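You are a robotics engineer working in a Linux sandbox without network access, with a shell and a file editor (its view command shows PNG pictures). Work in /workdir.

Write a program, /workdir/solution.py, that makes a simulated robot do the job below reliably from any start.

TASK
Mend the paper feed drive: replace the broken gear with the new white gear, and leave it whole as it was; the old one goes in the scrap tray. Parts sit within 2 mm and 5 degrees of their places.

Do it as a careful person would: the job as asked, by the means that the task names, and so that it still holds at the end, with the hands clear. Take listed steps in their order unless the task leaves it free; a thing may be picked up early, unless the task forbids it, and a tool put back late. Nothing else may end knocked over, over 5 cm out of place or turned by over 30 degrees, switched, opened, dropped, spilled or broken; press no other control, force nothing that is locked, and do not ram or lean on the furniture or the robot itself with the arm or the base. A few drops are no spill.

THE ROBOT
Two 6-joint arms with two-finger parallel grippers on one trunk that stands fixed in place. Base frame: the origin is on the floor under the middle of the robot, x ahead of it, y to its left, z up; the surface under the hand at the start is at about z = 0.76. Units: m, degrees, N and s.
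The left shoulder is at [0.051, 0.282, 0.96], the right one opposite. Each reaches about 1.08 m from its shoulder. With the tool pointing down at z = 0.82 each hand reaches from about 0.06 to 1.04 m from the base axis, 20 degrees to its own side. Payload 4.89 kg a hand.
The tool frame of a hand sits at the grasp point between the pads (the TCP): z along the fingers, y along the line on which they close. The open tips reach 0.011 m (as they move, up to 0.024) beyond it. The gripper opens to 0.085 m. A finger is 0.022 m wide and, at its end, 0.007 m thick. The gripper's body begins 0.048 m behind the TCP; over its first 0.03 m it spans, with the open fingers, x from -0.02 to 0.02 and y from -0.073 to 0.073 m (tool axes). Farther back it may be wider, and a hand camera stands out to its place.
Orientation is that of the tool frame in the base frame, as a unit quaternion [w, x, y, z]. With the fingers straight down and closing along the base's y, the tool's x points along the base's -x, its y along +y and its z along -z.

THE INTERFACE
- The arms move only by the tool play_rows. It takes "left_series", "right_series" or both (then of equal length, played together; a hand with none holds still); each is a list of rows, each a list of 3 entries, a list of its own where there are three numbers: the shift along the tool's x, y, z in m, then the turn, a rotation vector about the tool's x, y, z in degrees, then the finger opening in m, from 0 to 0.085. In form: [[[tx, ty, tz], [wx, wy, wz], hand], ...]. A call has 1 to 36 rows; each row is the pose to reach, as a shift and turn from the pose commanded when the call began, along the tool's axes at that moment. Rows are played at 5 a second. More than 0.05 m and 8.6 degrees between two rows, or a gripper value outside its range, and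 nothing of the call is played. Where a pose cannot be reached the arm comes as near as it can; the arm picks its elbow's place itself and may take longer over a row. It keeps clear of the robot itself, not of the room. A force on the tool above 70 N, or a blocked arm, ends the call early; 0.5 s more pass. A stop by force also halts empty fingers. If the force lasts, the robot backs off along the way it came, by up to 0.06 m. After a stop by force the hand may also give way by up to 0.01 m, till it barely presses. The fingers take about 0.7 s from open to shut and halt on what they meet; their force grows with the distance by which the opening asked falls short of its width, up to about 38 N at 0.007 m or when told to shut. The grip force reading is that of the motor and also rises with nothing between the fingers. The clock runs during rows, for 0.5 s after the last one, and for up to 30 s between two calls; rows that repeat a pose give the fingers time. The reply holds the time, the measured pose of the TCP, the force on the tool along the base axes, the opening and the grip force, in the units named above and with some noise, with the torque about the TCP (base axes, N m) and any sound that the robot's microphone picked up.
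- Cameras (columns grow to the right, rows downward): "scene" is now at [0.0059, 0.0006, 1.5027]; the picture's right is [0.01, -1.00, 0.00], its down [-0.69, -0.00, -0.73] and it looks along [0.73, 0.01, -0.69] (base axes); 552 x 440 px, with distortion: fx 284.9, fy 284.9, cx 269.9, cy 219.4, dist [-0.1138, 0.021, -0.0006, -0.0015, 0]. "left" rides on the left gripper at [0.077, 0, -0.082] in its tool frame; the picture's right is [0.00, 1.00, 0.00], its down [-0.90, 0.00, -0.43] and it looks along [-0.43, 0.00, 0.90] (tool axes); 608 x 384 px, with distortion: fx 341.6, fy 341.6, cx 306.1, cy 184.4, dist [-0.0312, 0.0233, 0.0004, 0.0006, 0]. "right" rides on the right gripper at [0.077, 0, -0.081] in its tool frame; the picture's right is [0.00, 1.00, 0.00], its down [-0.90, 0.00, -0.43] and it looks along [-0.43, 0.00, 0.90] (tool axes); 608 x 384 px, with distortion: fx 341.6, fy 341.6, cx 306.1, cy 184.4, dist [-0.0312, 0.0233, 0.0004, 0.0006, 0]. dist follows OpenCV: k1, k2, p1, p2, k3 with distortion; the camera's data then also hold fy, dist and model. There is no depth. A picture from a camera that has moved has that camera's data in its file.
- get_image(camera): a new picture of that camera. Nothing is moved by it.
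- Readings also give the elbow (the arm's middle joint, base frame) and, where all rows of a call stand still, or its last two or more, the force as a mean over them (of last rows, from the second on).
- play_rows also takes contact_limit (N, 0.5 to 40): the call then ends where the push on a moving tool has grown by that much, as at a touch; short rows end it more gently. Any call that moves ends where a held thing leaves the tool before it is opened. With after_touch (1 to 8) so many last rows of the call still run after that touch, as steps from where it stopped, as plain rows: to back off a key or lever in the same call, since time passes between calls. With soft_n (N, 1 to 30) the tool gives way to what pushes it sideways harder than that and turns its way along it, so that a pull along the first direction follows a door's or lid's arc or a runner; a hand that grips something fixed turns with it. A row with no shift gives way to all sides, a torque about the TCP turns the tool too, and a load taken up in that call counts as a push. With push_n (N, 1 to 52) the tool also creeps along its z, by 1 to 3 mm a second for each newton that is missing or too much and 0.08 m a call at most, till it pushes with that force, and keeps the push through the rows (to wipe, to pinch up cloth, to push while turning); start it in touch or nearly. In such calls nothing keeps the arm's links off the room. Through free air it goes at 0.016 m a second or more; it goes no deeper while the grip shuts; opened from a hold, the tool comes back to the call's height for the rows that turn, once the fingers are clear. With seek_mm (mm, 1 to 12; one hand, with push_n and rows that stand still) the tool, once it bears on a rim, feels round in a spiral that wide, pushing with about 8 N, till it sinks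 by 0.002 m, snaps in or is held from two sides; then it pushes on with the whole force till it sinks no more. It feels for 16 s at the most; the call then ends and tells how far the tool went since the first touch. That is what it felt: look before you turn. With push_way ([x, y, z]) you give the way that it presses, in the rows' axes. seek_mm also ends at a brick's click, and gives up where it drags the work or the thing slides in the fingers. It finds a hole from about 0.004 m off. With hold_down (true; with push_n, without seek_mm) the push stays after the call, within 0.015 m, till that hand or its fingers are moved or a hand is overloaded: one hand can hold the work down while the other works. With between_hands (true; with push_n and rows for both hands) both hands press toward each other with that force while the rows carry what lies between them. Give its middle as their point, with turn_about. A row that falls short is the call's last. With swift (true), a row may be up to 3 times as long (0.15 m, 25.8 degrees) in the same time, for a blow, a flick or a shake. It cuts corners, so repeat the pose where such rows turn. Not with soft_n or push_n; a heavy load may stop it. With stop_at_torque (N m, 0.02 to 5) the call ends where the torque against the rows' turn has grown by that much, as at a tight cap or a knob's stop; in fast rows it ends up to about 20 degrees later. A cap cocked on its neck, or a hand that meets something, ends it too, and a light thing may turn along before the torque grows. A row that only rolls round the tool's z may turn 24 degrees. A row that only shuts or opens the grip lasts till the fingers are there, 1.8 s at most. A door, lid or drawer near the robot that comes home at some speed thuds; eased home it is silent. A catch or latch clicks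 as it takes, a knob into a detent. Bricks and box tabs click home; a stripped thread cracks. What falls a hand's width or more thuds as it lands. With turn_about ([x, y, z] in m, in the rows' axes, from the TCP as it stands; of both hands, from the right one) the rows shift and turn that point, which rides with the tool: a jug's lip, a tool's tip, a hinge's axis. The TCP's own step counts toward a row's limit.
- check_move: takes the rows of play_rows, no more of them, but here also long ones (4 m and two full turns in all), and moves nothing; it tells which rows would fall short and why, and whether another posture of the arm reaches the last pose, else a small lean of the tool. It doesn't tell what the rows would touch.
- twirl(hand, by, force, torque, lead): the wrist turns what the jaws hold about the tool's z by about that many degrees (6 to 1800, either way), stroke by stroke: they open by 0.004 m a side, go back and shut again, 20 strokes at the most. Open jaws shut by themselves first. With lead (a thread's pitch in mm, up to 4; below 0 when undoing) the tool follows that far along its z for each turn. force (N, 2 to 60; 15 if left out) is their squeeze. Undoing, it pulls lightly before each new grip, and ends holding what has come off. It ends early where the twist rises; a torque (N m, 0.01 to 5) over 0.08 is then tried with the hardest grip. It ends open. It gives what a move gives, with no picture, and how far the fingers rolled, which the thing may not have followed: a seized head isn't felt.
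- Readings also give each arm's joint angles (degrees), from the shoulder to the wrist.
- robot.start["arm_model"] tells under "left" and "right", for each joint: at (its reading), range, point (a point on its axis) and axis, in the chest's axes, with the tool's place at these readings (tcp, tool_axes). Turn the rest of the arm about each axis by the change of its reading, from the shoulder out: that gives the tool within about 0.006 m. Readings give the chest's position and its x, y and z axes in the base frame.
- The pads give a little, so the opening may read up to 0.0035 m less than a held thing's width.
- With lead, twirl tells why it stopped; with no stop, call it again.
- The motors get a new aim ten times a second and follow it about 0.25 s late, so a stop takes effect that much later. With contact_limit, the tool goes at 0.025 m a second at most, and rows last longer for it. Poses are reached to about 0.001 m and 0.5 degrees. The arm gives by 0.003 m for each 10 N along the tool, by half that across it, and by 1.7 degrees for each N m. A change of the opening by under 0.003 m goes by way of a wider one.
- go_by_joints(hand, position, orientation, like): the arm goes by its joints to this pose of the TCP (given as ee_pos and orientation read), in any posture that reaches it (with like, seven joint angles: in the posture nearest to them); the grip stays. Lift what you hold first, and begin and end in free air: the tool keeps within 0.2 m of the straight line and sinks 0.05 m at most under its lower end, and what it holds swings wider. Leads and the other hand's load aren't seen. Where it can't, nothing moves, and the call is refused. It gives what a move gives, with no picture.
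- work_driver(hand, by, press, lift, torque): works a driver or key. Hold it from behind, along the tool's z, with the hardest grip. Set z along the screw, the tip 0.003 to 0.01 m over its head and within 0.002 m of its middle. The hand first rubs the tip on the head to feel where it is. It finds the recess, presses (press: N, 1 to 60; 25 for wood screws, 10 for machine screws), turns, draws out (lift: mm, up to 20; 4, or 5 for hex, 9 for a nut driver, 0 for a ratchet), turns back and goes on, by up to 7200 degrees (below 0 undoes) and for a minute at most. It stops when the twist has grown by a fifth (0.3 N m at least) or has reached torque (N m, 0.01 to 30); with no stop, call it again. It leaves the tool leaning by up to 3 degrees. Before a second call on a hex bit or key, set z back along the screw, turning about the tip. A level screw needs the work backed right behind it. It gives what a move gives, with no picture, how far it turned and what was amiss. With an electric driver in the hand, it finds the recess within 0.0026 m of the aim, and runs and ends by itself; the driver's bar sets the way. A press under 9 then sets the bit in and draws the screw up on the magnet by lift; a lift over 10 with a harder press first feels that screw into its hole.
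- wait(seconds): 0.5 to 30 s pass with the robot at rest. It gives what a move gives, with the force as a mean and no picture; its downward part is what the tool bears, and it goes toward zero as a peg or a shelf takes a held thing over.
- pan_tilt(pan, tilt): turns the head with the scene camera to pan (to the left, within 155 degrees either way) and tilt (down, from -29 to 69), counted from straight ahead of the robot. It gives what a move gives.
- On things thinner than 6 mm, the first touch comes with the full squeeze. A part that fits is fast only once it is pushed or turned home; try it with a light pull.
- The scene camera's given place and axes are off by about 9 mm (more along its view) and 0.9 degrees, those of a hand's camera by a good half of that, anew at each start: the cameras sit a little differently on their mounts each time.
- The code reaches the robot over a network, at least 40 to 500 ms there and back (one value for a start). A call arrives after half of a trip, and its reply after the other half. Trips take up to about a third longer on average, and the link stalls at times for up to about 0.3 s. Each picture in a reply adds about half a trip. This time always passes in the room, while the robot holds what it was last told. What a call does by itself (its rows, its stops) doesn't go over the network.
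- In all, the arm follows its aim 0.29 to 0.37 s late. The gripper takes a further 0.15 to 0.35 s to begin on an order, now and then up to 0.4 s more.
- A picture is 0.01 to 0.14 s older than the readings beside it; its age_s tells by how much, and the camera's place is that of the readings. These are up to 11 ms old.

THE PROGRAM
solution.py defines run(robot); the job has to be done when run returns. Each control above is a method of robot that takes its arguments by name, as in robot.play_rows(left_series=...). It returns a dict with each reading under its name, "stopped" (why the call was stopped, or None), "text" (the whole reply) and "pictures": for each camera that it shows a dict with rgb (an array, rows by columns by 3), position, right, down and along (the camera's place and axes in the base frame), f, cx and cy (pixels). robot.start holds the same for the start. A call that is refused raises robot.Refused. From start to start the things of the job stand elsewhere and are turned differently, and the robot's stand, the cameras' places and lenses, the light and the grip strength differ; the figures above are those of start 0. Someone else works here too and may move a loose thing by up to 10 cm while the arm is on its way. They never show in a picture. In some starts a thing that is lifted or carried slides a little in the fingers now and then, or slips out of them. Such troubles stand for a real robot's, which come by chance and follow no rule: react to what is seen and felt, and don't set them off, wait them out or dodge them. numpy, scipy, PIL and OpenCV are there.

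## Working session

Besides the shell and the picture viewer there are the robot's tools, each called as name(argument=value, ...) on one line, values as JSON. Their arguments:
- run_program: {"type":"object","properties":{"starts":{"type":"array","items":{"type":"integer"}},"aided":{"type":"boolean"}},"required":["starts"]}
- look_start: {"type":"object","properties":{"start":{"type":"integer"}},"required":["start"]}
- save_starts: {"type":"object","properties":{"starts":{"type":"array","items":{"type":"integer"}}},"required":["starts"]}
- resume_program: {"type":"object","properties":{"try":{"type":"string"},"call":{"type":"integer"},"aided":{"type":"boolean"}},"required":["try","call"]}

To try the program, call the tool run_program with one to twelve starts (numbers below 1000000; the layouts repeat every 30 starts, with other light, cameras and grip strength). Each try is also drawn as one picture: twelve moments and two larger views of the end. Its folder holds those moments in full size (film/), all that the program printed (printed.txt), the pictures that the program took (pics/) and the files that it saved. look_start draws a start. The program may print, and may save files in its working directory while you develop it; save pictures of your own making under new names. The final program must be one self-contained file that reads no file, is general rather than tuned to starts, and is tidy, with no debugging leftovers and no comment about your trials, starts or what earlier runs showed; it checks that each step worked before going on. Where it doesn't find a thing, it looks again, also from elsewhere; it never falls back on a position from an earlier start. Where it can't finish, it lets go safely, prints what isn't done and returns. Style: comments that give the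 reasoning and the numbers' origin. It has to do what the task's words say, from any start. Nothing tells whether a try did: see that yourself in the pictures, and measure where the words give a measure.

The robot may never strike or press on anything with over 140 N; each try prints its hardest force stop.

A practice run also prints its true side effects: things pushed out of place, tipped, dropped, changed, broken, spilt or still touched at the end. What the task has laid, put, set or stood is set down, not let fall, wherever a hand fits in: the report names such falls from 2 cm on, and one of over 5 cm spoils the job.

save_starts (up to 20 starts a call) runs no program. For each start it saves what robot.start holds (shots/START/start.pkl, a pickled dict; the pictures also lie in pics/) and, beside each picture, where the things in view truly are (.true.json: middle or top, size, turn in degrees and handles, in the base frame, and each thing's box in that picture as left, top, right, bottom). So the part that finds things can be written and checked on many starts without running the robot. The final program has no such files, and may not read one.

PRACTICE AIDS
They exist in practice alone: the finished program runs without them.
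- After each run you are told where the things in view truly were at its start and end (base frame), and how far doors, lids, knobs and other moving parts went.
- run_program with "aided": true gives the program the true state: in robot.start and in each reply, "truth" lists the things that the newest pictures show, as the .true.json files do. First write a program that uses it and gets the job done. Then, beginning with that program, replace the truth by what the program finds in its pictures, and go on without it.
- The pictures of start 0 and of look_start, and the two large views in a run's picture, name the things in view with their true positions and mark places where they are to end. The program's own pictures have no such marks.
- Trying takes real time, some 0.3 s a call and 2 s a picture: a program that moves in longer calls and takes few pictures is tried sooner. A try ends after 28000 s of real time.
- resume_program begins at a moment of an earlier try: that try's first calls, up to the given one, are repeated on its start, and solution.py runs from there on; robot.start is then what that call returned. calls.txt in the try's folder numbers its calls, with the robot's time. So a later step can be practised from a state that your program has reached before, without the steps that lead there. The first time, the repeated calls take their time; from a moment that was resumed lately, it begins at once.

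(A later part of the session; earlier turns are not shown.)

View /workdir/pics/z2.png

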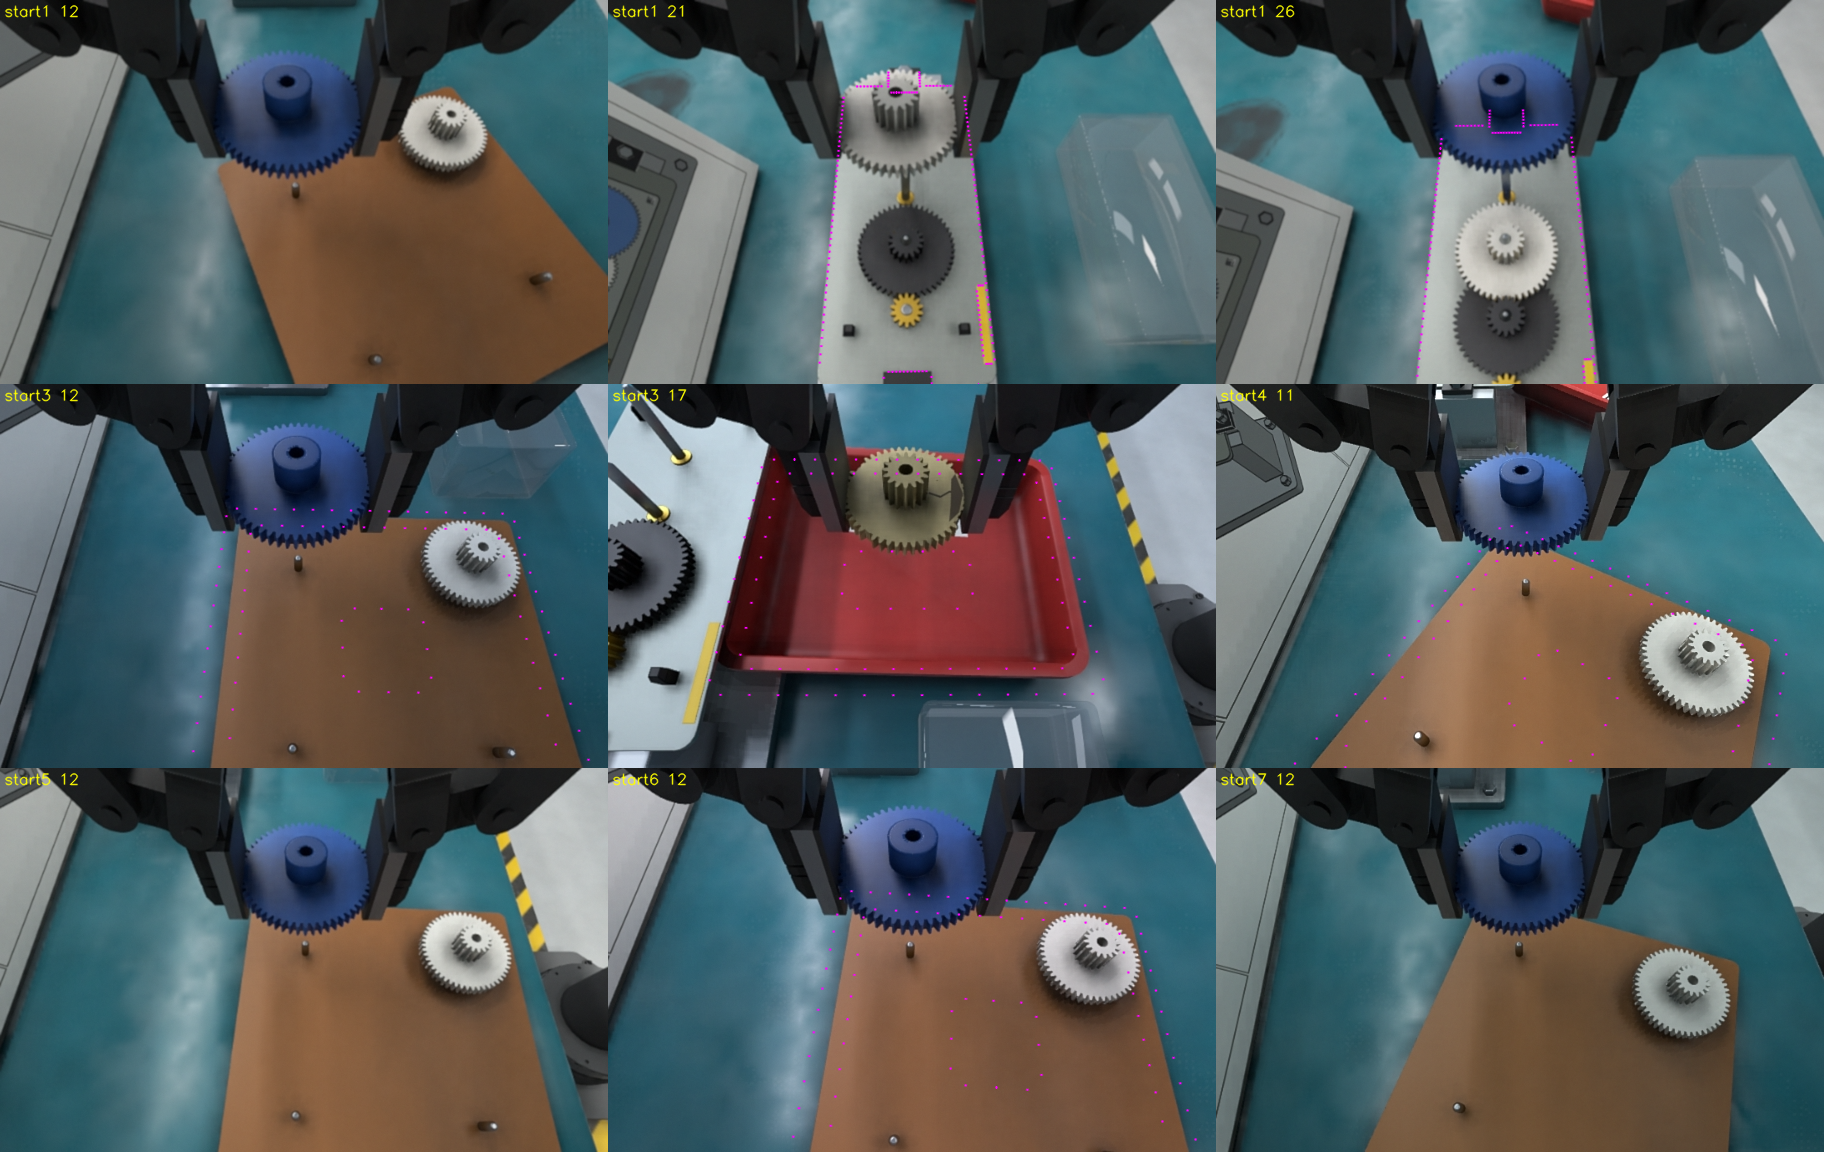

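```bash
cd /workdir && cat s1_core.py
```

```text
"""Mend the paper feed drive.

As the leaflet shows: the cover comes off, then the blue gear, which overlaps the broken one; the
broken gear goes to the scrap tray, the white gear onto its shaft, and blue gear and cover go back.

Things are found by fitting small models to the hand cameras' pictures. Their sizes (in mm) and
colours are measured on the parts; places always come from this run's pictures. Every transfer is
one loop: see the part, plan a grip that clears its neighbours, take it, measure it in the fingers,
set it down by touch, and see that it is there. Whatever goes amiss leads back into that loop.
"""
from collections import namedtuple

import cv2
import numpy as np
from scipy.spatial.transform import Rotation

MM = 0.001
UP = np.array([0.0, 0.0, 1.0])
TABLE_Z = 0.76


# ---------------------------------------------------------------- geometry

def turn(axis, degrees):
    return Rotation.from_rotvec(np.radians(degrees) * np.asarray(axis, float)).as_matrix()


def unit(v):
    return v / np.maximum(np.linalg.norm(v, axis=-1, keepdims=True), 1e-12)


def wrap(angle, period=360.0):
    return (angle + period / 2) % period - period / 2


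def angle_between(a, b):
    return np.degrees(np.arccos(np.clip(a @ b, -1, 1)))


class Pose:
    """A frame: a * b chains two frames, pose(points) maps points out of it."""

    def __init__(self, p=(0, 0, 0), R=np.eye(3)):
        self.p, self.R = np.array(p, float), np.array(R, float)

    def __mul__(self, other):
        return Pose(self(other.p), self.R @ other.R)

    def __call__(self, points):
        return np.asarray(points, float) @ self.R.T + self.p

    def inv(self):
        return Pose(-self.R.T @ self.p, self.R.T)

    def raised(self, millimetres):
        return Pose(self.p + UP * millimetres * MM, self.R)

    def nudged(self, step):
        """Shifted by step[:3] (mm) and turned by step[3:] (degrees), along its own axes."""
        step = np.asarray(step, float)
        return self * Pose(step[:3] * MM, Rotation.from_rotvec(step[3:], degrees=True).as_matrix())

    def step_to(self, other):
        gap = self.inv() * other
        return np.r_[gap.p / MM, Rotation.from_matrix(gap.R).as_rotvec(degrees=True)]

    def near(self, other, millimetres, degrees):
        step = self.step_to(other)
        return np.linalg.norm(step[:3]) < millimetres and np.linalg.norm(step[3:]) < degrees

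    def scatter(self, steps, points):
        """The points as each of many nudged poses would map them: steps x points x 3."""
        spins = Rotation.from_rotvec(steps[:, 3:], degrees=True).as_matrix()
        return points @ (self.R @ spins).swapaxes(1, 2) + self(steps[:, None, :3] * MM)

    @property
    def yaw(self):
        return np.degrees(np.arctan2(self.R[1, 0] - self.R[0, 1], self.R[0, 0] + self.R[1, 1]))

    @property
    def tilt(self):
        return angle_between(self.R[:, 2], UP)


def flat(x, y, z, yaw=0.0):
    """An upright frame, given in mm and degrees."""
    return Pose(np.array([x, y, z]) * MM, turn(UP, yaw))


def lattice(xs, ys, zs):
    return np.stack(np.meshgrid(xs, ys, zs, indexing="ij"), -1).reshape(-1, 3) * MM


def circle(radius, z, count=24):
    a = np.arange(count) * 2 * np.pi / count
    return np.column_stack([radius * np.cos(a), radius * np.sin(a), np.full(count, z)]) * MM


# ---------------------------------------------------------------- the hand

# The hand camera in the tool frame as specified (its axes: right, down, along).
CAMERA = Pose((0.077, 0, -0.082), turn((0, 1, 0), -25.5) @ turn(UP, 90))


def downward(heading, lean=0.0):
    """Fingers down; the camera looks toward `heading`, and so do the fingers, by `lean`."""
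    return turn(UP, heading) @ turn((0, 1, 0), -lean) @ np.diag([-1.0, 1.0, -1.0])


def heading_of(tool):
    return np.degrees(np.arctan2(-tool.R[0, 1], tool.R[1, 1]))


def tip_reach(opening):
    """How far (mm) the finger tips stand beyond the TCP: 11 open, 24 shut, on an arc."""
    return 24 - 13 * (max(opening - 10, 0) / 75) ** 2


def finger_hulls(opening):
    """Pad and linkage of each finger as convex hulls in the tool frame."""
    y, z = opening / 2, tip_reach(opening)
    tip = lattice((-11, 11), (y, y + 7), z)
    root = lattice((-11, 11), (y, y + 16), (z - 45, z - 22))
    knuckle = lattice((-20, 20), (y + 2, 73), (-70, z - 50))
    return [np.vstack(part) * (1, side, 1) for part in ((tip, root), (root, knuckle)) for side in (1, -1)]


def hand_points(width, opening):
    """Points on the fingers, all the way from `opening` to `width`, on the body and on the camera."""
    z = tip_reach(width)
    finger = [lattice(np.linspace(-11, 11, 5), np.linspace(width / 2, opening / 2 + thick, 4), z - back)
              for back, thick in ((0, 7), (12, 9.5), (24, 12), (37, 14), (46, 31))]
    body = lattice((-20, 0, 20), (20, 45, 73), -48), lattice((62, 92), (0, 15), -66), lattice((-45, 45), 45, -130)
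    half = np.vstack([*finger, *body])
    return np.vstack([half, half * (1, -1, 1)])


# ---------------------------------------------------------------- pictures

def tint(rgb):
    """Log colour ratios and, weighted less, log brightness: light and cast only add to them."""
    r, g, b = np.moveaxis(np.log(np.asarray(rgb, np.float32) + 8), -1, 0)
    return np.stack([r - g, b - (r + g) / 2, 0.15 * (r + g + b)], -1)


class View:
    """One hand-camera picture. `mount` corrects the camera's stated place on the hand."""

    def __init__(self, picture, opening, mount):
        self.rgb = np.asarray(picture["rgb"], np.float32)
        self.K = np.array([[picture["f"], 0, picture["cx"]],
                           [0, picture.get("fy", picture["f"]), picture["cy"]], [0, 0, 1]])
        self.dist = np.array(picture.get("dist", np.zeros(5)), float)
        axes = np.column_stack([picture["right"], picture["down"], picture["along"]])
        self.stated = Pose(picture["position"], Rotation.from_matrix(axes).as_matrix())
        self.remount(mount)
        self.hidden = np.zeros(self.rgb.shape[:2], np.uint8)
        for hull in finger_hulls(opening):
            pixels = self.project((self.stated * CAMERA.inv())(hull))
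            cv2.fillConvexPoly(self.hidden, cv2.convexHull(np.round(pixels).astype(np.int32)), 1)
        self.hidden = cv2.dilate(self.hidden, np.ones((9, 9), np.uint8))
        self.smooth, soft = cv2.GaussianBlur(self.rgb, (0, 0), 0.6), cv2.GaussianBlur(self.rgb, (0, 0), 1.5)
        self.hsv = cv2.cvtColor(soft, cv2.COLOR_RGB2HSV)
        self.tints = np.dstack([tint(soft), 1 - self.hidden]).astype(np.float32)
        self.ridge_maps = {}

    def remount(self, mount):
        self.camera = self.stated.nudged(mount)

    def project(self, points):
        q = (points - self.camera.p) @ self.camera.R
        depth = np.maximum(q[..., 2], 0.01)
        x, y = np.clip(q[..., 0] / depth, -2, 2), np.clip(q[..., 1] / depth, -2, 2)
        k1, k2, p1, p2, k3 = self.dist
        r = x * x + y * y
        gain = 1 + r * (k1 + r * (k2 + r * k3))
        u = x * gain + 2 * p1 * x * y + p2 * (r + 2 * x * x)
        v = y * gain + 2 * p2 * x * y + p1 * (r + 2 * y * y)
        return np.stack([self.K[0, 0] * u + self.K[0, 2], self.K[1, 1] * v + self.K[1, 2]], -1)

    def on_level(self, pixels, z):
        """Where the rays through these pixels meet the height z (one for all, or one each)."""
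        xy = cv2.undistortPoints(np.asarray(pixels, float).reshape(-1, 1, 2), self.K, self.dist)
        rays = np.column_stack([xy.reshape(-1, 2), np.ones(len(xy))]) @ self.camera.R.T
        return self.camera.p + rays * ((z - self.camera.p[2]) / np.minimum(rays[:, 2], -0.05))[:, None]

    def sample(self, pixels, image):
        count = pixels.size // 2
        grid = np.resize(pixels.astype(np.float32), (count // 1024 + 1, 1024, 2))
        values = cv2.remap(image, grid, None, cv2.INTER_LINEAR, borderMode=cv2.BORDER_CONSTANT)
        return values.reshape(-1, *image.shape[2:])[:count].reshape(pixels.shape[:-1] + image.shape[2:])

    def shows(self, pixels):
        return self.sample(pixels, self.tints)[..., 3] > 0.99

    def coloured(self, colour):
        """1 where the picture has this colour: ranges of hue (degrees) and saturation, least value."""
        (first, last), (palest, fullest), darkest = colour
        hue, saturation, value = np.moveaxis(self.hsv, -1, 0)
        return (((hue - first) % 360 <= last - first) & (saturation >= palest) & (saturation <= fullest)
                & (value >= darkest) & (self.hidden == 0)).astype(np.float32)

    def patches(self, colour, z, areas):
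        """The middles of the patches of a colour whose area (mm2), at the height z, is in range."""
        middles = []
        mask = self.coloured(colour).astype(np.uint8)
        for outline in cv2.findContours(mask, cv2.RETR_EXTERNAL, cv2.CHAIN_APPROX_SIMPLE)[0]:
            moments = cv2.moments((self.on_level(cv2.convexHull(outline), z)[:, :2] / MM).astype(np.float32))
            if areas[0] < moments["m00"] < areas[1]:
                middles.append(np.r_[np.array([moments["m10"], moments["m01"]]) / moments["m00"] * MM, z])
        return middles

    def ridges(self, width):
        """Edge map, smeared over `width` pixels, as (cos, sin) of twice the edge's normal.

        Faint and bold edges count nearly alike, so the clear cover shows; the broad slopes of
        the table's sheen drop out in the difference of two blurs."""
        if width not in self.ridge_maps:
            image, seen = cv2.GaussianBlur(self.rgb, (0, 0), 1.0), self.tints[..., 3:]
            gx, gy = cv2.Sobel(image, -1, 1, 0) / 8, cv2.Sobel(image, -1, 0, 1) / 8
            xx, xy, yy = (gx * gx).sum(2), (gx * gy).sum(2), (gy * gy).sum(2)
            edge = seen * np.dstack([xx - yy, 2 * xy]) / (xx + yy + 6)[..., None]
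            self.ridge_maps[width] = seen * (cv2.GaussianBlur(edge, (0, 0), width)
                                             - cv2.GaussianBlur(edge, (0, 0), 3 * width + 2))
        return self.ridge_maps[width]


# ---------------------------------------------------------------- searching and fitting
# A span or slack gives, for each of a pose's six steps, how far it may be off.
# An edge model gives, for a camera at `eye` (in the thing's own frame), rows of six numbers:
# a point on an edge and the edge's direction. A colour model's rows are a point and its tint.

def line(a, b, step=2.0):
    a, b = np.array(a, float), np.array(b, float)
    count = max(1, round(np.linalg.norm(b - a) / step))
    points = a + (b - a) * ((np.arange(count) + 0.5) / count)[:, None]
    return np.hstack([points * MM, np.tile(unit(b - a), (count, 1))])


def ring(radius, z, count):
    points = circle(radius, z, count)
    return np.hstack([points, unit(np.cross(UP, points))])


def rectangle(half_x, half_y, z, trim, step=2.0):
    """The four straight sides of a rectangle, `trim` short of its corners."""
    return np.vstack([line((s * half_x, trim - half_y, z), (s * half_x, half_y - trim, z), step) for s in (1, -1)]
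                     + [line((trim - half_x, s * half_y, z), (half_x - trim, s * half_y, z), step) for s in (1, -1)])


def paint(rgb, *points):
    points = np.vstack([some[:, :3] for some in points])
    return np.hstack([points, np.tile(tint(rgb), (len(points), 1))])


def in_batches(score, steps):
    return np.concatenate([score(some) for some in np.array_split(steps, len(steps) // 1500 + 1)])


def search(score, pose, span, cell):
    """The best pose within the span: sample each cell a few times, then close in on the best.

    score(steps, stage) rates the nudged poses, more strictly from stage to stage.
    Returns the pose and its score."""
    random, span = np.random.default_rng(0), np.array(span, float)
    count = int(np.clip(3 * np.prod(np.maximum(1, span / cell)), 600, 60000))
    steps, spread = random.uniform(-1, 1, (count, 6)) * span, np.minimum(span, cell)
    for stage in range(5):
        scores = in_batches(lambda some: score(some, stage), steps)
        best = steps[np.argsort(-scores)[:24 >> stage]]
        steps = np.vstack([best, np.repeat(best, 480 // len(best), axis=0)])
        steps[len(best):] += random.normal(0, 0.6, steps[len(best):].shape) * spread
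        spread = spread * 0.6
    return pose.nudged(best[0]), scores.max()


def colour_score(view, pose, steps, colours):
    """Correlation of the model's tints with the picture's, for each nudged pose."""
    wanted = colours[:, 3:] - colours[:, 3:].mean(0)
    found, seen = np.split(view.sample(view.project(pose.scatter(steps, colours[:, :3])), view.tints), [3], axis=2)
    found = seen * (found - (seen * found).sum(1, keepdims=True) / (seen.sum(1, keepdims=True) + 1e-6))
    # The floor under the picture's variance keeps plain patches from scoring by their grain.
    variance = (found ** 2).sum((1, 2)) + 0.1 * (wanted ** 2).sum()
    return (found * wanted).sum((1, 2)) / np.sqrt(variance * (wanted ** 2).sum())


def search_colours(view, pose, colours, span):
    return search(lambda steps, _: colour_score(view, pose, steps, colours), pose, span, (2, 2, 2, 4, 4, 3))


def edge_score(view, pose, steps, edges, width):
    """How well the edges lie on edges in the picture, for each nudged pose."""
    ends = np.vstack([edges[:, :3], edges[:, :3] + 0.5 * MM * edges[:, 3:]])
    start, end = np.split(view.project(pose.scatter(steps, ends)), 2, axis=1)
    u, v = np.moveaxis(unit(end - start), -1, 0)
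    found = view.sample(start, view.ridges(width))
    return np.mean(found[..., 0] * (v * v - u * u) - found[..., 1] * 2 * u * v, axis=1)


def search_edges(views, pose, model, span, width=4):
    def score(steps, stage):
        eyes = [pose.nudged(steps[0] * (stage > 0)).inv()(view.camera.p) for view in views]
        return np.mean([edge_score(view, pose, steps, model(eye)[::1 if stage else 3], max(1, width >> stage))
                        for view, eye in zip(views, eyes)], axis=0)

    return search(score, pose, span, np.array((0.4, 0.4, 0.6, 0.6, 0.6, 0.4)) * width)


def find_edges(view, pose, model, reach, run):
    """For each model point, the colour step across its edge that is nearest and clearest.

    It looks `reach` pixels to either side and averages over `run` pixels along the edge. Returns
    the model points in view, their edge normals, the pixels found and a weight that grows from
    0 to 1 as the step rises out of the picture's grain."""
    edges = model(pose.inv()(view.camera.p))
    edges = edges[view.shows(view.project(pose(edges[:, :3])))]
    pixels = view.project(pose(edges[:, :3]))
    along = unit(view.project(pose(edges[:, :3] + 0.2 * MM * edges[:, 3:])) - pixels)
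    normal = along[:, ::-1] * (1, -1)
    offsets = np.arange(-reach - 1, reach + 1.01, 0.5)
    grid = (pixels[:, None, None] + offsets[:, None, None] * normal[:, None, None]
            + np.linspace(-run, run, 2 * int(np.ceil(run)) + 1)[:, None] * along[:, None, None])
    profile = view.sample(grid, view.smooth).mean(2)
    slope = np.linalg.norm(profile[:, 2:] - profile[:, :-2], axis=-1)
    left, mid, right, offsets = slope[:, :-2], slope[:, 1:-1], slope[:, 2:], offsets[2:-2]
    clear = mid / (mid + 6.0) * ((mid >= left) & (mid > right))
    pick = np.arange(len(clear)), np.argmax(clear * np.exp(-0.5 * (offsets / (0.7 * reach)) ** 2), axis=1)
    bend = np.minimum(left[pick] - 2 * mid[pick] + right[pick], -1e-6)
    offset = offsets[pick[1]] + np.clip(0.25 * (left[pick] - right[pick]) / bend, -0.25, 0.25)
    return edges[:, :3], normal, pixels + offset[:, None] * normal, clear[pick]


def misfit(views, pose, matches):
    return np.concatenate([np.sum((view.project(pose(points)) - found) * normal, axis=1)
                           for view, (points, normal, found, _) in zip(views, matches)])


def solve(residuals, matches, step, slack, scale):
    """Robust Gauss-Newton steps. Returns the step and the share of edges then met to 0.7 px."""
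    free, weight = np.flatnonzero(slack), np.concatenate([match[3] for match in matches])
    prior, step = 1 / np.array(slack, float)[free] ** 2, step.copy()
    for _ in range(3):
        error = residuals(step)
        slope = np.column_stack([residuals(step + 0.01 * np.eye(len(step))[i]) - error for i in free]) / 0.01
        # Neighbouring edge points share their errors, so each counts as if it were 1.5 px off.
        weighted = slope.T * (weight ** 2 / (1 + (error / scale) ** 2) / 1.5 ** 2)
        step[free] -= np.linalg.solve(weighted @ slope + np.diag(prior), weighted @ error + prior * step[free])
    return step, np.sum((np.abs(residuals(step)) < 0.7) & (weight > 0.3)) / max(len(weight), 40)


def fit(views, pose, model, slack, reaches=(3, 2, 1.5, 1.5), run=2.0):
    """Pull the model onto the pictures' edges. Returns the pose and the share of edges met."""
    step = np.zeros(6)
    for reach in reaches:
        matches = [find_edges(view, pose.nudged(step), model, reach, run) for view in views]
        step, share = solve(lambda step: misfit(views, pose.nudged(step), matches), matches, step, slack, reach / 4)
    return pose.nudged(step), share
```

```bash
cd /workdir && cat s2_things.py && cat t_all.py data.py
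```

```text
# ---------------------------------------------------------------- the things on the bench
# Each thing has a pose and tells its solid columns, so that the hand can keep clear of it.

# Hue, saturation and least value, wide enough for the cameras' casts and the table's sheen.
TEAL, BROWN, RED = ((165, 204), (0.12, 1), 30), ((14, 36), (0.28, 1), 40), ((-15, 12), (0.3, 1), 40)
BLUE, BEIGE, WHITE = ((206, 245), (0.18, 1), 30), ((33, 66), (0.14, 0.55), 70), ((0, 360), (0, 0.14), 100)
TABLE_RGB = (42, 97, 110)


def column(pose, half_x, half_y, radius, top):
    """A column whose plan is a rectangle grown by `radius`; `top` is above the pose (all in mm)."""
    return np.r_[pose.p[:2], np.radians(pose.yaw), half_x * MM, half_y * MM, radius * MM, pose.p[2] + top * MM]


class Support:
    """A thing that parts are taken from and put on. It stands level, at a known height."""
    anchor = np.zeros(3)  # the middle of its patch of colour
    pose = None

    def spot(self, view):
        """Try the colour model on every patch of its colour, turned every way. Returns score and pose."""
        found = [(0.0, None)]
        for middle in view.patches(self.colour, TABLE_Z + self.level * MM + self.anchor[2], self.areas):
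            if 0.3 < middle[0] < 1.1 and abs(middle[1]) < 0.7:
                shifted = self.colours - np.r_[self.anchor, 0, 0, 0]
                pose, score = search_colours(view, Pose(middle), shifted, (self.leeway, self.leeway, 0, 0, 0, 180))
                found.append((score * self.is_real(view, pose * Pose(-self.anchor)), pose * Pose(-self.anchor)))
        return max(found, key=lambda pair: pair[0])

    def is_real(self, view, pose):
        return True


class Drive(Support):
    """Its frame is the middle of the plate's top; y runs from the blue gear to the motor's pinion."""
    name, level, colour, areas, leeway, sure = "drive", 42, BLUE, (400, 4000), 8, 0.62
    LAST, MIDDLE, FIRST, MOTOR = (flat(0, y, 1) for y in (-32.5, -3.7, 22.8, 48.4))
    anchor = LAST((0, 0, 0.018))
    fixed_colours = np.vstack([
        paint((80, 84, 88), FIRST(circle(17, 5, 20)[:11]), FIRST(circle(4, 12, 6))),  # black gear
        paint((170, 155, 90), MOTOR(circle(3.8, 4, 8))),  # brass pinion
        paint((180, 155, 60), line((-31.8, 40, 0), (-31.8, 68, 0), 3)),  # yellow label
        paint((55, 57, 60), lattice((-6.5, 6.5), (-85, -73, 73, 85), (2.7, 2.7))),  # clamps
        paint((130, 138, 140), rectangle(26, 67, 0, 0, 10))])  # plate
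    colours = np.vstack([
        fixed_colours,
        paint((100, 125, 175), LAST(circle(19, 18, 20)), LAST(circle(13, 18, 10))),
        paint((170, 160, 125), MIDDLE(circle(16.5, 11.7, 20)[:11]), MIDDLE(circle(4, 22, 6)))])

    def is_real(self, view, pose):
        """The leaflet has a drawing of it, but that has paper all round, not table or tray."""
        pixels = view.project(pose(rectangle(60, 112, -42, 0, 10)[:, :3]))
        return view.sample(pixels, view.coloured(TEAL) + view.coloured(RED)).sum() > 0.5 * view.shows(pixels).sum()

    @staticmethod
    def edges(eye):
        """Label, plate and clamps: they show with the cover on or off."""
        x, y = eye[:2] / MM
        edges = [line((-29.9, 40, 0), (-29.9, 67, 0))] + [line((-33.2, y, 0), (-30.4, y, 0), 1) for y in (38.5, 69)]
        for s in (1, -1):
            edges += [line((34.2 * s, -69, z), (34.2 * s, 69, z), 3) for z in ((0, -1.9) if s * x > 36 else (0,))]
            z = 2.7 if s * y > 70 else 0
            edges.append(line((-8, 71.1 * s, z), (8, 71.1 * s, z), 1.5))
            for t in (1, -1):
                if s * y < 77:
                    edges.append(line((12 * t, 76 * s, 0), (28 * t, 76 * s, 0)))
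                z = 2.7 if t * x < 9 else 0
                edges.append(line((9 * t, 72 * s, z), (9 * t, (85 if z else 75) * s, z)))
        return np.vstack(edges)

    def calibrate(self, views, colours):
        """From views of several sides: the camera's true place on the hand, the drive's pose, the share met.

        An error of the mount turns with the hand while the drive stays, so the two come apart."""
        matches = []
        for view in views:
            pose, _ = search_colours(view, self.pose, colours, (24, 24, 0, 0, 0, 8))
            pose, _ = search_edges([view], pose, self.edges, (3, 3, 8, 0, 0, 2), 2)
            pose, _ = fit([view], pose, self.edges, (5, 5, 5, 1, 1, 1))
            matches.append(find_edges(view, pose, self.edges, 1.5, 2))

        def residuals(step):
            for view in views:
                view.remount(step[:6])
            return misfit(views, self.pose.nudged(step[6:]), matches)

        step = np.zeros(12)
        for scale in (20, 5, 1, 0.4, 0.4):
            step, share = solve(residuals, matches, step, (5, 5, 5, 0.6, 0.6, 0.6, 20, 20, 0.3, 0.05, 0.05, 5), scale)
            if scale <= 1:
                matches = [find_edges(view, self.pose.nudged(step[6:]), self.edges, 1.5, 2) for view in views]
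        return step[:6], self.pose.nudged(step[6:]), share

    def refine(self, view):
        """It is bolted down, so this only takes up the arm's own error of about a millimetre."""
        pose, share = fit([view], self.pose, self.edges, (0.5, 0.5, 0, 0, 0, 0.2))
        return pose if share > 0.5 and pose.near(self.pose, 2.5, 1.5) else self.pose

    def columns(self):
        parts = [(Pose(), 45, 96, 0, -36), (Pose(), 35, 77, 0, 0), (Pose(), 20, 90, 0, -2),  # base, plate, stands
                 (self.LAST, 0, 0, 2, 30), (self.MIDDLE, 0, 0, 2, 24.5),  # shafts
                 (self.FIRST, 0, 0, 20.5, 6), (self.FIRST, 0, 0, 7.5, 17), (self.MOTOR, 0, 0, 7, 9)]
        parts += [(flat(x, y, 0), 2, 2, 0, 7) for x in (23, -23) for y in (57, -57)]  # the cover's posts
        parts += [(flat(0, y, 0), 9, 8, 0, 8) for y in (79, -79)]  # clamps and their bolts
        return [column(self.pose * where, *size) for where, *size in parts]


class Board(Support):
    """The peg board, 136 square. Its frame is the middle of its top."""
    name, level, colour, areas, leeway, sure = "peg board", 6, BROWN, (6000, 26000), 20, 0.72
    PEGS = [flat(x, y, 0) for x in (38, -38) for y in (38, -38)]
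    colours = np.vstack([paint((140, 98, 65), rectangle(62, 62, 0, 0, 10), rectangle(18, 18, 0, 0, 12)),
                         paint(TABLE_RGB, rectangle(77, 77, -6, 0, 10))])

    @staticmethod
    def edges(eye):
        """Its outline: the lower edge of a side that faces the camera, else the upper one."""
        edges = rectangle(68, 68, 0, 6)
        outward = np.where(np.abs(edges[:, :3]) > 67 * MM, np.sign(edges[:, :3]), 0)
        edges[outward @ eye > 68 * MM, 2] = -6 * MM
        return edges

    def refine(self, view):
        pose, _ = search_colours(view, self.pose, self.colours, (20, 20, 0, 0, 0, 6))
        pose, _ = search_edges([view], pose, self.edges, (6, 6, 0, 0, 0, 3))
        pose, share = fit([view], pose, self.edges, (3, 3, 0, 0, 0, 2))
        return pose if share > 0.45 and pose.near(self.pose, 22, 10) else None

    def columns(self):
        return [column(self.pose, 68, 68, 0, 0)] + [column(self.pose * peg, 0, 0, 2, 10) for peg in self.PEGS]


class Tray(Support):
    """The scrap tray, 100 x 130 with sloping walls. Its frame is the middle of its floor."""
    name, level, colour, areas, leeway, sure = "scrap tray", 4, RED, (4000, 20000), 20, 0.68
    anchor = UP * 0.015
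    colours = np.vstack([paint((190, 75, 75), rectangle(46, 61, 20, 0, 10), rectangle(15, 30, 0, 0, 15)),
                         paint(TABLE_RGB, rectangle(55, 70, 20, 0, 10))])

    def refine(self, view):
        pose, score = search_colours(view, self.pose, self.colours, (20, 20, 0, 0, 0, 6))
        return pose if score > 0.45 and pose.near(self.pose, 22, 10) else None

    def columns(self):
        walls = [(flat(45 * s, 0, 0), 5, 65) for s in (1, -1)] + [(flat(0, 60 * s, 0), 50, 5) for s in (1, -1)]
        return [column(self.pose, 50, 65, 0, 0)] + [column(self.pose * where, *half, 0, 20) for where, *half in walls]


class Part:
    """A loose part. `pose` is where it was last seen; `lost` says that it is not there any more."""
    pose, lost = None, False

    def grips(self):
        """Each way to hold it, as (cost, tool's pose in the part's frame, opening).

        The pads stay parallel to its axis; deep, straight and central grips hold best."""
        for lean in range(-30, 31, 5):
            R = downward(0, lean)
            for past, shift, spare in ((a, b, c) for a in self.depths for b in self.shifts for c in (13, 7)):
                tool = Pose(np.array((shift, 0, self.waist)) * MM - R[:, 2] * (tip_reach(self.width) - past) * MM, R)
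                cost = abs(lean) / 5 + (self.depths[0] - past) / 4 + abs(shift) / 5 + (13 - spare) / 3
                for spin in self.spins:
                    yield cost, flat(0, 0, 0, spin) * tool, self.width + spare


class Gear(Part):
    """A gear of module 0.8, in mm from the middle of its foot: a boss, the wheel, a hub or pinion on top."""
    spins, shifts = range(-180, 180, 15), (0,)

    def __init__(self, name, colour, teeth, under, face, height, hub):
        self.name, self.colour, self.teeth, self.height = name, colour, teeth, height
        self.under, self.face, self.hub = under, face, hub
        self.radius, self.width, self.waist = 0.4 * teeth + 0.12, 0.8 * teeth - 1, (under + face) / 2
        # How far the tips pass the wheel's middle; the deepest ends 1.8 mm above the foot.
        self.depths = [self.waist - 1.8] + [past for past in (10, 7, 5, 3.5) if past < self.waist - 3]
        self.outline = np.vstack([circle(self.radius + 1, under, 16), circle(self.radius + 1, face, 16),
                                  circle(4.3, 0, 6), circle(7.5, height, 6)])

    def columns(self):
        tops = self.pose(self.outline)[:, 2] / MM
        wheel, hub = self.pose((0, 0, self.waist * MM)), self.pose((0, 0, self.height * MM))
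        return [column(Pose((*wheel[:2], 0)), 0, 0, self.radius + 1, tops[:32].max()),
                column(Pose((*hub[:2], 0)), 0, 0, 7.5, tops.max())]

    def edges(self, eye):
        """Tip, flank, root and flank of each tooth, with a tooth on the x axis; the bore, weighted thrice."""
        out = circle(1, 0, 4 * self.teeth) / MM
        radius = self.radius + np.resize([1.0, 0, -0.6, 0], (len(out), 1))
        way = np.cross(UP, out) + np.resize([0, -2.5, 0, 2.5], (len(out), 1)) * out
        teeth = np.hstack([(out * radius + UP * self.face) * MM, unit(way)])
        return np.vstack([teeth] + [ring(2, self.height, 16)] * 3)

    def tooth_waves(self, view, pose, steps):
        """The beat of tooth and gap, as a complex number for each nudged pose and each tooth.

        Its angle tells where in its pitch the tooth stands; if all agree, the sum's size nears 1."""
        rim, inside = circle(self.radius + 0.1, self.face, 4 * self.teeth), circle(self.radius - 2.5, self.face, self.teeth)
        pixels = view.project(pose.scatter(steps, np.vstack([rim, inside])))
        rim, inside = np.split(view.sample(pixels, view.smooth), [4 * self.teeth], axis=1)
        unlike = np.linalg.norm(rim.reshape(len(steps), -1, 4, 3) - inside[:, :, None], axis=-1)
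        wave, seen = -unlike @ np.array([1, 1j, -1, -1j]), view.shows(pixels[:, :4 * self.teeth:4])
        return seen * wave / (np.abs(wave) + 6) / np.maximum(seen.sum(1, keepdims=True), 0.7 * self.teeth)

    def measure(self, view, guess, span):
        """The pose near the guess, and how sure that is: the share of edges met, if beat and colour agree."""
        def beat(steps, stage):
            # At first only neighbouring teeth need be in step; in the end, all of them.
            sectors = np.linspace(0, self.teeth, max(1, 8 >> stage), endpoint=False).astype(int)
            return np.abs(np.add.reduceat(self.tooth_waves(view, guess, steps), sectors, axis=1)).sum(1)

        pose, strength = search(beat, guess, span, (0.6, 0.6, 1.2, 3, 3, 1))
        phase = np.angle(self.tooth_waves(view, pose, np.zeros((1, 6))).sum(), deg=True) / self.teeth
        slack = np.minimum(span, (3, 3, 3, 6, 6, 0)) + (0, 0, 0, 0, 0, 1)
        pose, share = fit([view], pose * flat(0, 0, 0, phase), self.edges, slack, (2, 1.5, 1.5, 1), 0.5)
        colour = view.sample(view.project(pose(circle(15, self.face))), view.coloured(self.colour)).mean()
        # A gear is round: its turn is kept as it was guessed.
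        return pose * flat(0, 0, 0, (pose.inv() * guess).yaw), share * (strength > 0.35 and colour > 0.3)

    def standing(self, view):
        return self.measure(view, self.pose, (8, 8, 1.5, 0, 0, 0) if self.pose.tilt < 1 else (4, 4, 4, 4, 4, 0))

    def placed(self, view):
        return self.measure(view, self.pose, (5, 5, 5, 3, 3, 0))

    def held(self, view):
        """The pads centre it and square it; it can slide between them, and swing about their line."""
        across = self.pose.R.T @ view.camera.R[:, 0]
        spin = flat(0, 0, 0, np.degrees(np.arctan2(-across[0], across[1])))
        pose, share = self.measure(view, self.pose * spin, (8, 1.2, 10, 2, 14, 0))
        return pose * spin.inv(), share


class Cover(Part):
    """The clear cover, 54 x 120 x 36, in mm from the middle of its rim."""
    name, width, waist = "cover", 54, 22
    spins, shifts, depths = (90, -90), (0, 15, -15), (16, 10, 4)
    outline = lattice((-27, 0, 27), np.linspace(-60, 60, 9), (0, 36))

    def columns(self):
        middle = self.pose((0, 0, 0.018))
        return [column(Pose((*middle[:2], 0), self.pose.R), 27, 60, 0, self.pose(self.outline)[:, 2].max() / MM)]

    @staticmethod
    def edges(eye):
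        """Its outline and, seen through it, its walls' inner edges, where pictures show these rounded edges."""
        x, y = eye[:2] / MM
        edges = [rectangle(25.4, 58.8, 34.2, 4, 4)]
        for s in (1, -1):
            if s * x > 27:
                edges.append(line((26.9 * s, -58, 1.4), (26.9 * s, 58, 1.4)))
            else:
                edges += [line((26.8 * s, -57, 37.4), (26.8 * s, 57, 37.4)),
                          line((25.2 * s, -56, 1.4), (25.2 * s, 56, 1.4), 4)]
            if s * y > 60:
                edges.append(line((-25, 61 * s, 1.4), (25, 61 * s, 1.4), 1))
            else:
                edges += [line((-24, 59.3 * s, 37.4), (24, 59.3 * s, 37.4), 1),
                          line((-23, 58.4 * s, 1.4), (23, 58.4 * s, 1.4), 4)]
            edges += [line((25.7 * s, 61 * t, 2), (25.7 * s, 61 * t, 33))
                      for t in (1, -1) if (s * x > 27) != (t * y > 60)]
        return np.vstack(edges)

    def measure(self, view, guess, span):
        """Inner and outer edges are easily mixed up, so several starts compete."""
        starts = [guess] + [search_edges([view], guess, self.edges, span, width)[0] for width in (3, 6)]
        return max((fit([view], pose, self.edges, np.minimum(span, 3)) for pose in starts), key=lambda pair: pair[1])

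    def standing(self, view):
        return self.measure(view, self.pose, (8, 8, 0, 0, 0, 5) if self.pose.tilt < 1 else (4, 4, 4, 4, 4, 4))

    def placed(self, view):
        return self.measure(view, self.pose, (3, 3, 5, 2, 2, 2))

    def held(self, view):
        return self.measure(view, self.pose, (0.8, 8, 10, 8, 0.8, 0.8))
from data import *
import time,sys
from collections import defaultdict
M=pickle.load(open('mounts.pkl','rb'))
P=dict(blue=Gear('blue',BLUE,56,13.2,18,27,7),old=Gear('old',BEIGE,50,6.8,11.7,22,None),new=Gear('new',WHITE,50,6.8,11.7,22,None),cover=Cover())
rng=np.random.default_rng(0)
R=defaultdict(list); bad=[]
def note(key,T,p,share,t,v,model,r,i,tol=2.2):
    if p is None: row=np.r_[[np.nan]*5,share,time.time()-t]
    else:
        d=T.inv()*p; row=np.r_[d.p/MM,wrap(d.yaw,90),d.tilt,share,time.time()-t]
    R[key].append(row)
    if not np.abs(row[:3]*(1,1,.6)).max()<tol or share<0.52:
        len(bad)<20 and print(r[9:],i,key,row)
        im=v.rgb.astype(np.uint8)
        if p: draw(im,v.project(p(model(p.inv()(v.camera.p))[:,:3])),r=0.6)
        bad.append(label(upright(im).copy(),'%s %d'%(r[9:],i)))
for r in RUNS:
    L=load(r)
    for i,e in enumerate(L):
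        k,*ph=e['tag'].split()
        if k not in P or (r,e['side']) not in M or e['w']<0.01 or (r[9:]=='start16' and i>30): continue
        m,dp,dR=M[r,e['side']]
        v=View(picture(e),int(e['w']*1000),m); T=tpose(e,k); part=P[k]
        if k=='cover': T=flat(*T.p/MM,wrap(T.yaw,180))
        t=time.time()
        if 'p' in sys.argv[1] and ph[0] in('before','after','carried'):
            f,noise={'before':(part.standing,(3,3,0,0,0,1)),'after':(part.placed,(1,1,1,0,0,0)),'carried':(part.held,(.3,.3,4,0,0,0))}[ph[0]]
            part.pose=T.nudged(rng.uniform(-1,1,6)*noise)
            p,share=f(v); note((k,ph[0]),T,p,share,t,v,part.edges,r,i)
        if 's' in sys.argv[1] and ph[0]=='carried':
            D=Pose(dp,dR)
            if np.hypot(*(T.p-D.p)[:2])<0.04:
                d=Drive(); d.pose=D; p,share=fit([v],D,d.edges,(0.5, 0.5, 0, 0, 0, 0.2)); note(('drive',k),tdrive(L),p,share,t,v,d.edges,r,i)
            elif k in('blue','old'):
                s=Board() if k=='blue' else Tray(); T=tpose(e,'board' if k=='blue' else 'tray').raised(s.level)
                s.pose=T.nudged(rng.uniform(-1,1,6)*(12,12,0,0,0,3)); p=s.refine(v)
                sc=(fit([v],p,s.edges,(3,3,0,0,0,2))[1] if k=='blue' else colour_score(v,p,np.zeros((1,6)),s.colours)[0]) if p else 0
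                note((s.name,),T,p,sc,t,v,lambda eye:s.colours,r,i,2 if k=='blue' else 4)
for k,a in sorted(R.items()):
    a=np.array(a); print(k,len(a),'med',np.nanmedian(a,0),'sd',1.48*np.nanmedian(abs(a-np.nanmedian(a,0)),0)[:4],'minshare',np.sort(a[:,5])[:2])
if bad: sheet(bad[:9],'pics/z2.png',3)
print(len(bad),'bad')
import glob,pickle,cv2,numpy as np,os
from vis2 import *
np.set_printoptions(suppress=True,linewidth=220,precision=2)
NAMES=dict(cover='clear gear cover',blue='blue gear',old='broken gear',new='white gear',board='gear peg board',tray='scrap tray',black='black gear')
RUNS=sorted(glob.glob('runs/01[134]_start*'),key=lambda r:int(r.split('start')[1]))
def load(run):
    L=pickle.load(open(run+'/log.pkl','rb'))
    F=sorted(f for f in glob.glob(run+'/pics/*.png') if not os.path.basename(f).startswith('000'))
    assert len(F)==len(L),(run,len(F),len(L))
    T={}
    for e,f in zip(L,F):
        e['file']=f
        for t in e['truth'] or []:
            if 'centre' in t: T[t['name']]=t
        e['T']={k:T[n] for k,n in NAMES.items() if n in T}
        e['seen']=[k for k,n in NAMES.items() if any(t['name']==n for t in e['truth'] or [])]
    for k in NAMES:
        first=next((e['T'][k] for e in L if k in e['T']),None)
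        for e in L: e['T'].setdefault(k,first)
    return L
def picture(e): return dict(e['pic'],rgb=cv2.imread(e['file'])[...,::-1].copy())
def tpose(e,k):
    t=e['T'][k]; return flat(t['centre'][0]*1000,t['centre'][1]*1000,t['foot_top_z'][0]*1000,t['yaw']+90)
def tdrive(L):
    c=L[1]['T']['cover']['centre']; return flat(round(c[0],2)*1000,round(c[1],2)*1000,802)
def sheet(ims,name,cols=3,scale=1):
    ims=[np.ascontiguousarray(np.clip(i,0,255).astype(np.uint8)) for i in ims]
    if scale!=1: ims=[cv2.resize(i,None,fx=scale,fy=scale,interpolation=cv2.INTER_AREA) for i in ims]
    while len(ims)%cols: ims.append(ims[0]*0)
    cv2.imwrite(name,np.vstack([np.hstack(ims[i:i+cols]) for i in range(0,len(ims),cols)])[...,::-1])
def draw(im,px,col=(255,0,255),r=1):
    for p in np.asarray(px).reshape(-1,2): cv2.circle(im,tuple(np.round(p*16).astype(int)),int(r*16),col,-1,16,4)
def label(im,t): cv2.putText(im,t,(4,16),0,0.5,(255,255,0),1,16); return im
def upright(im): return np.ascontiguousarray(im[::-1,::-1])
```

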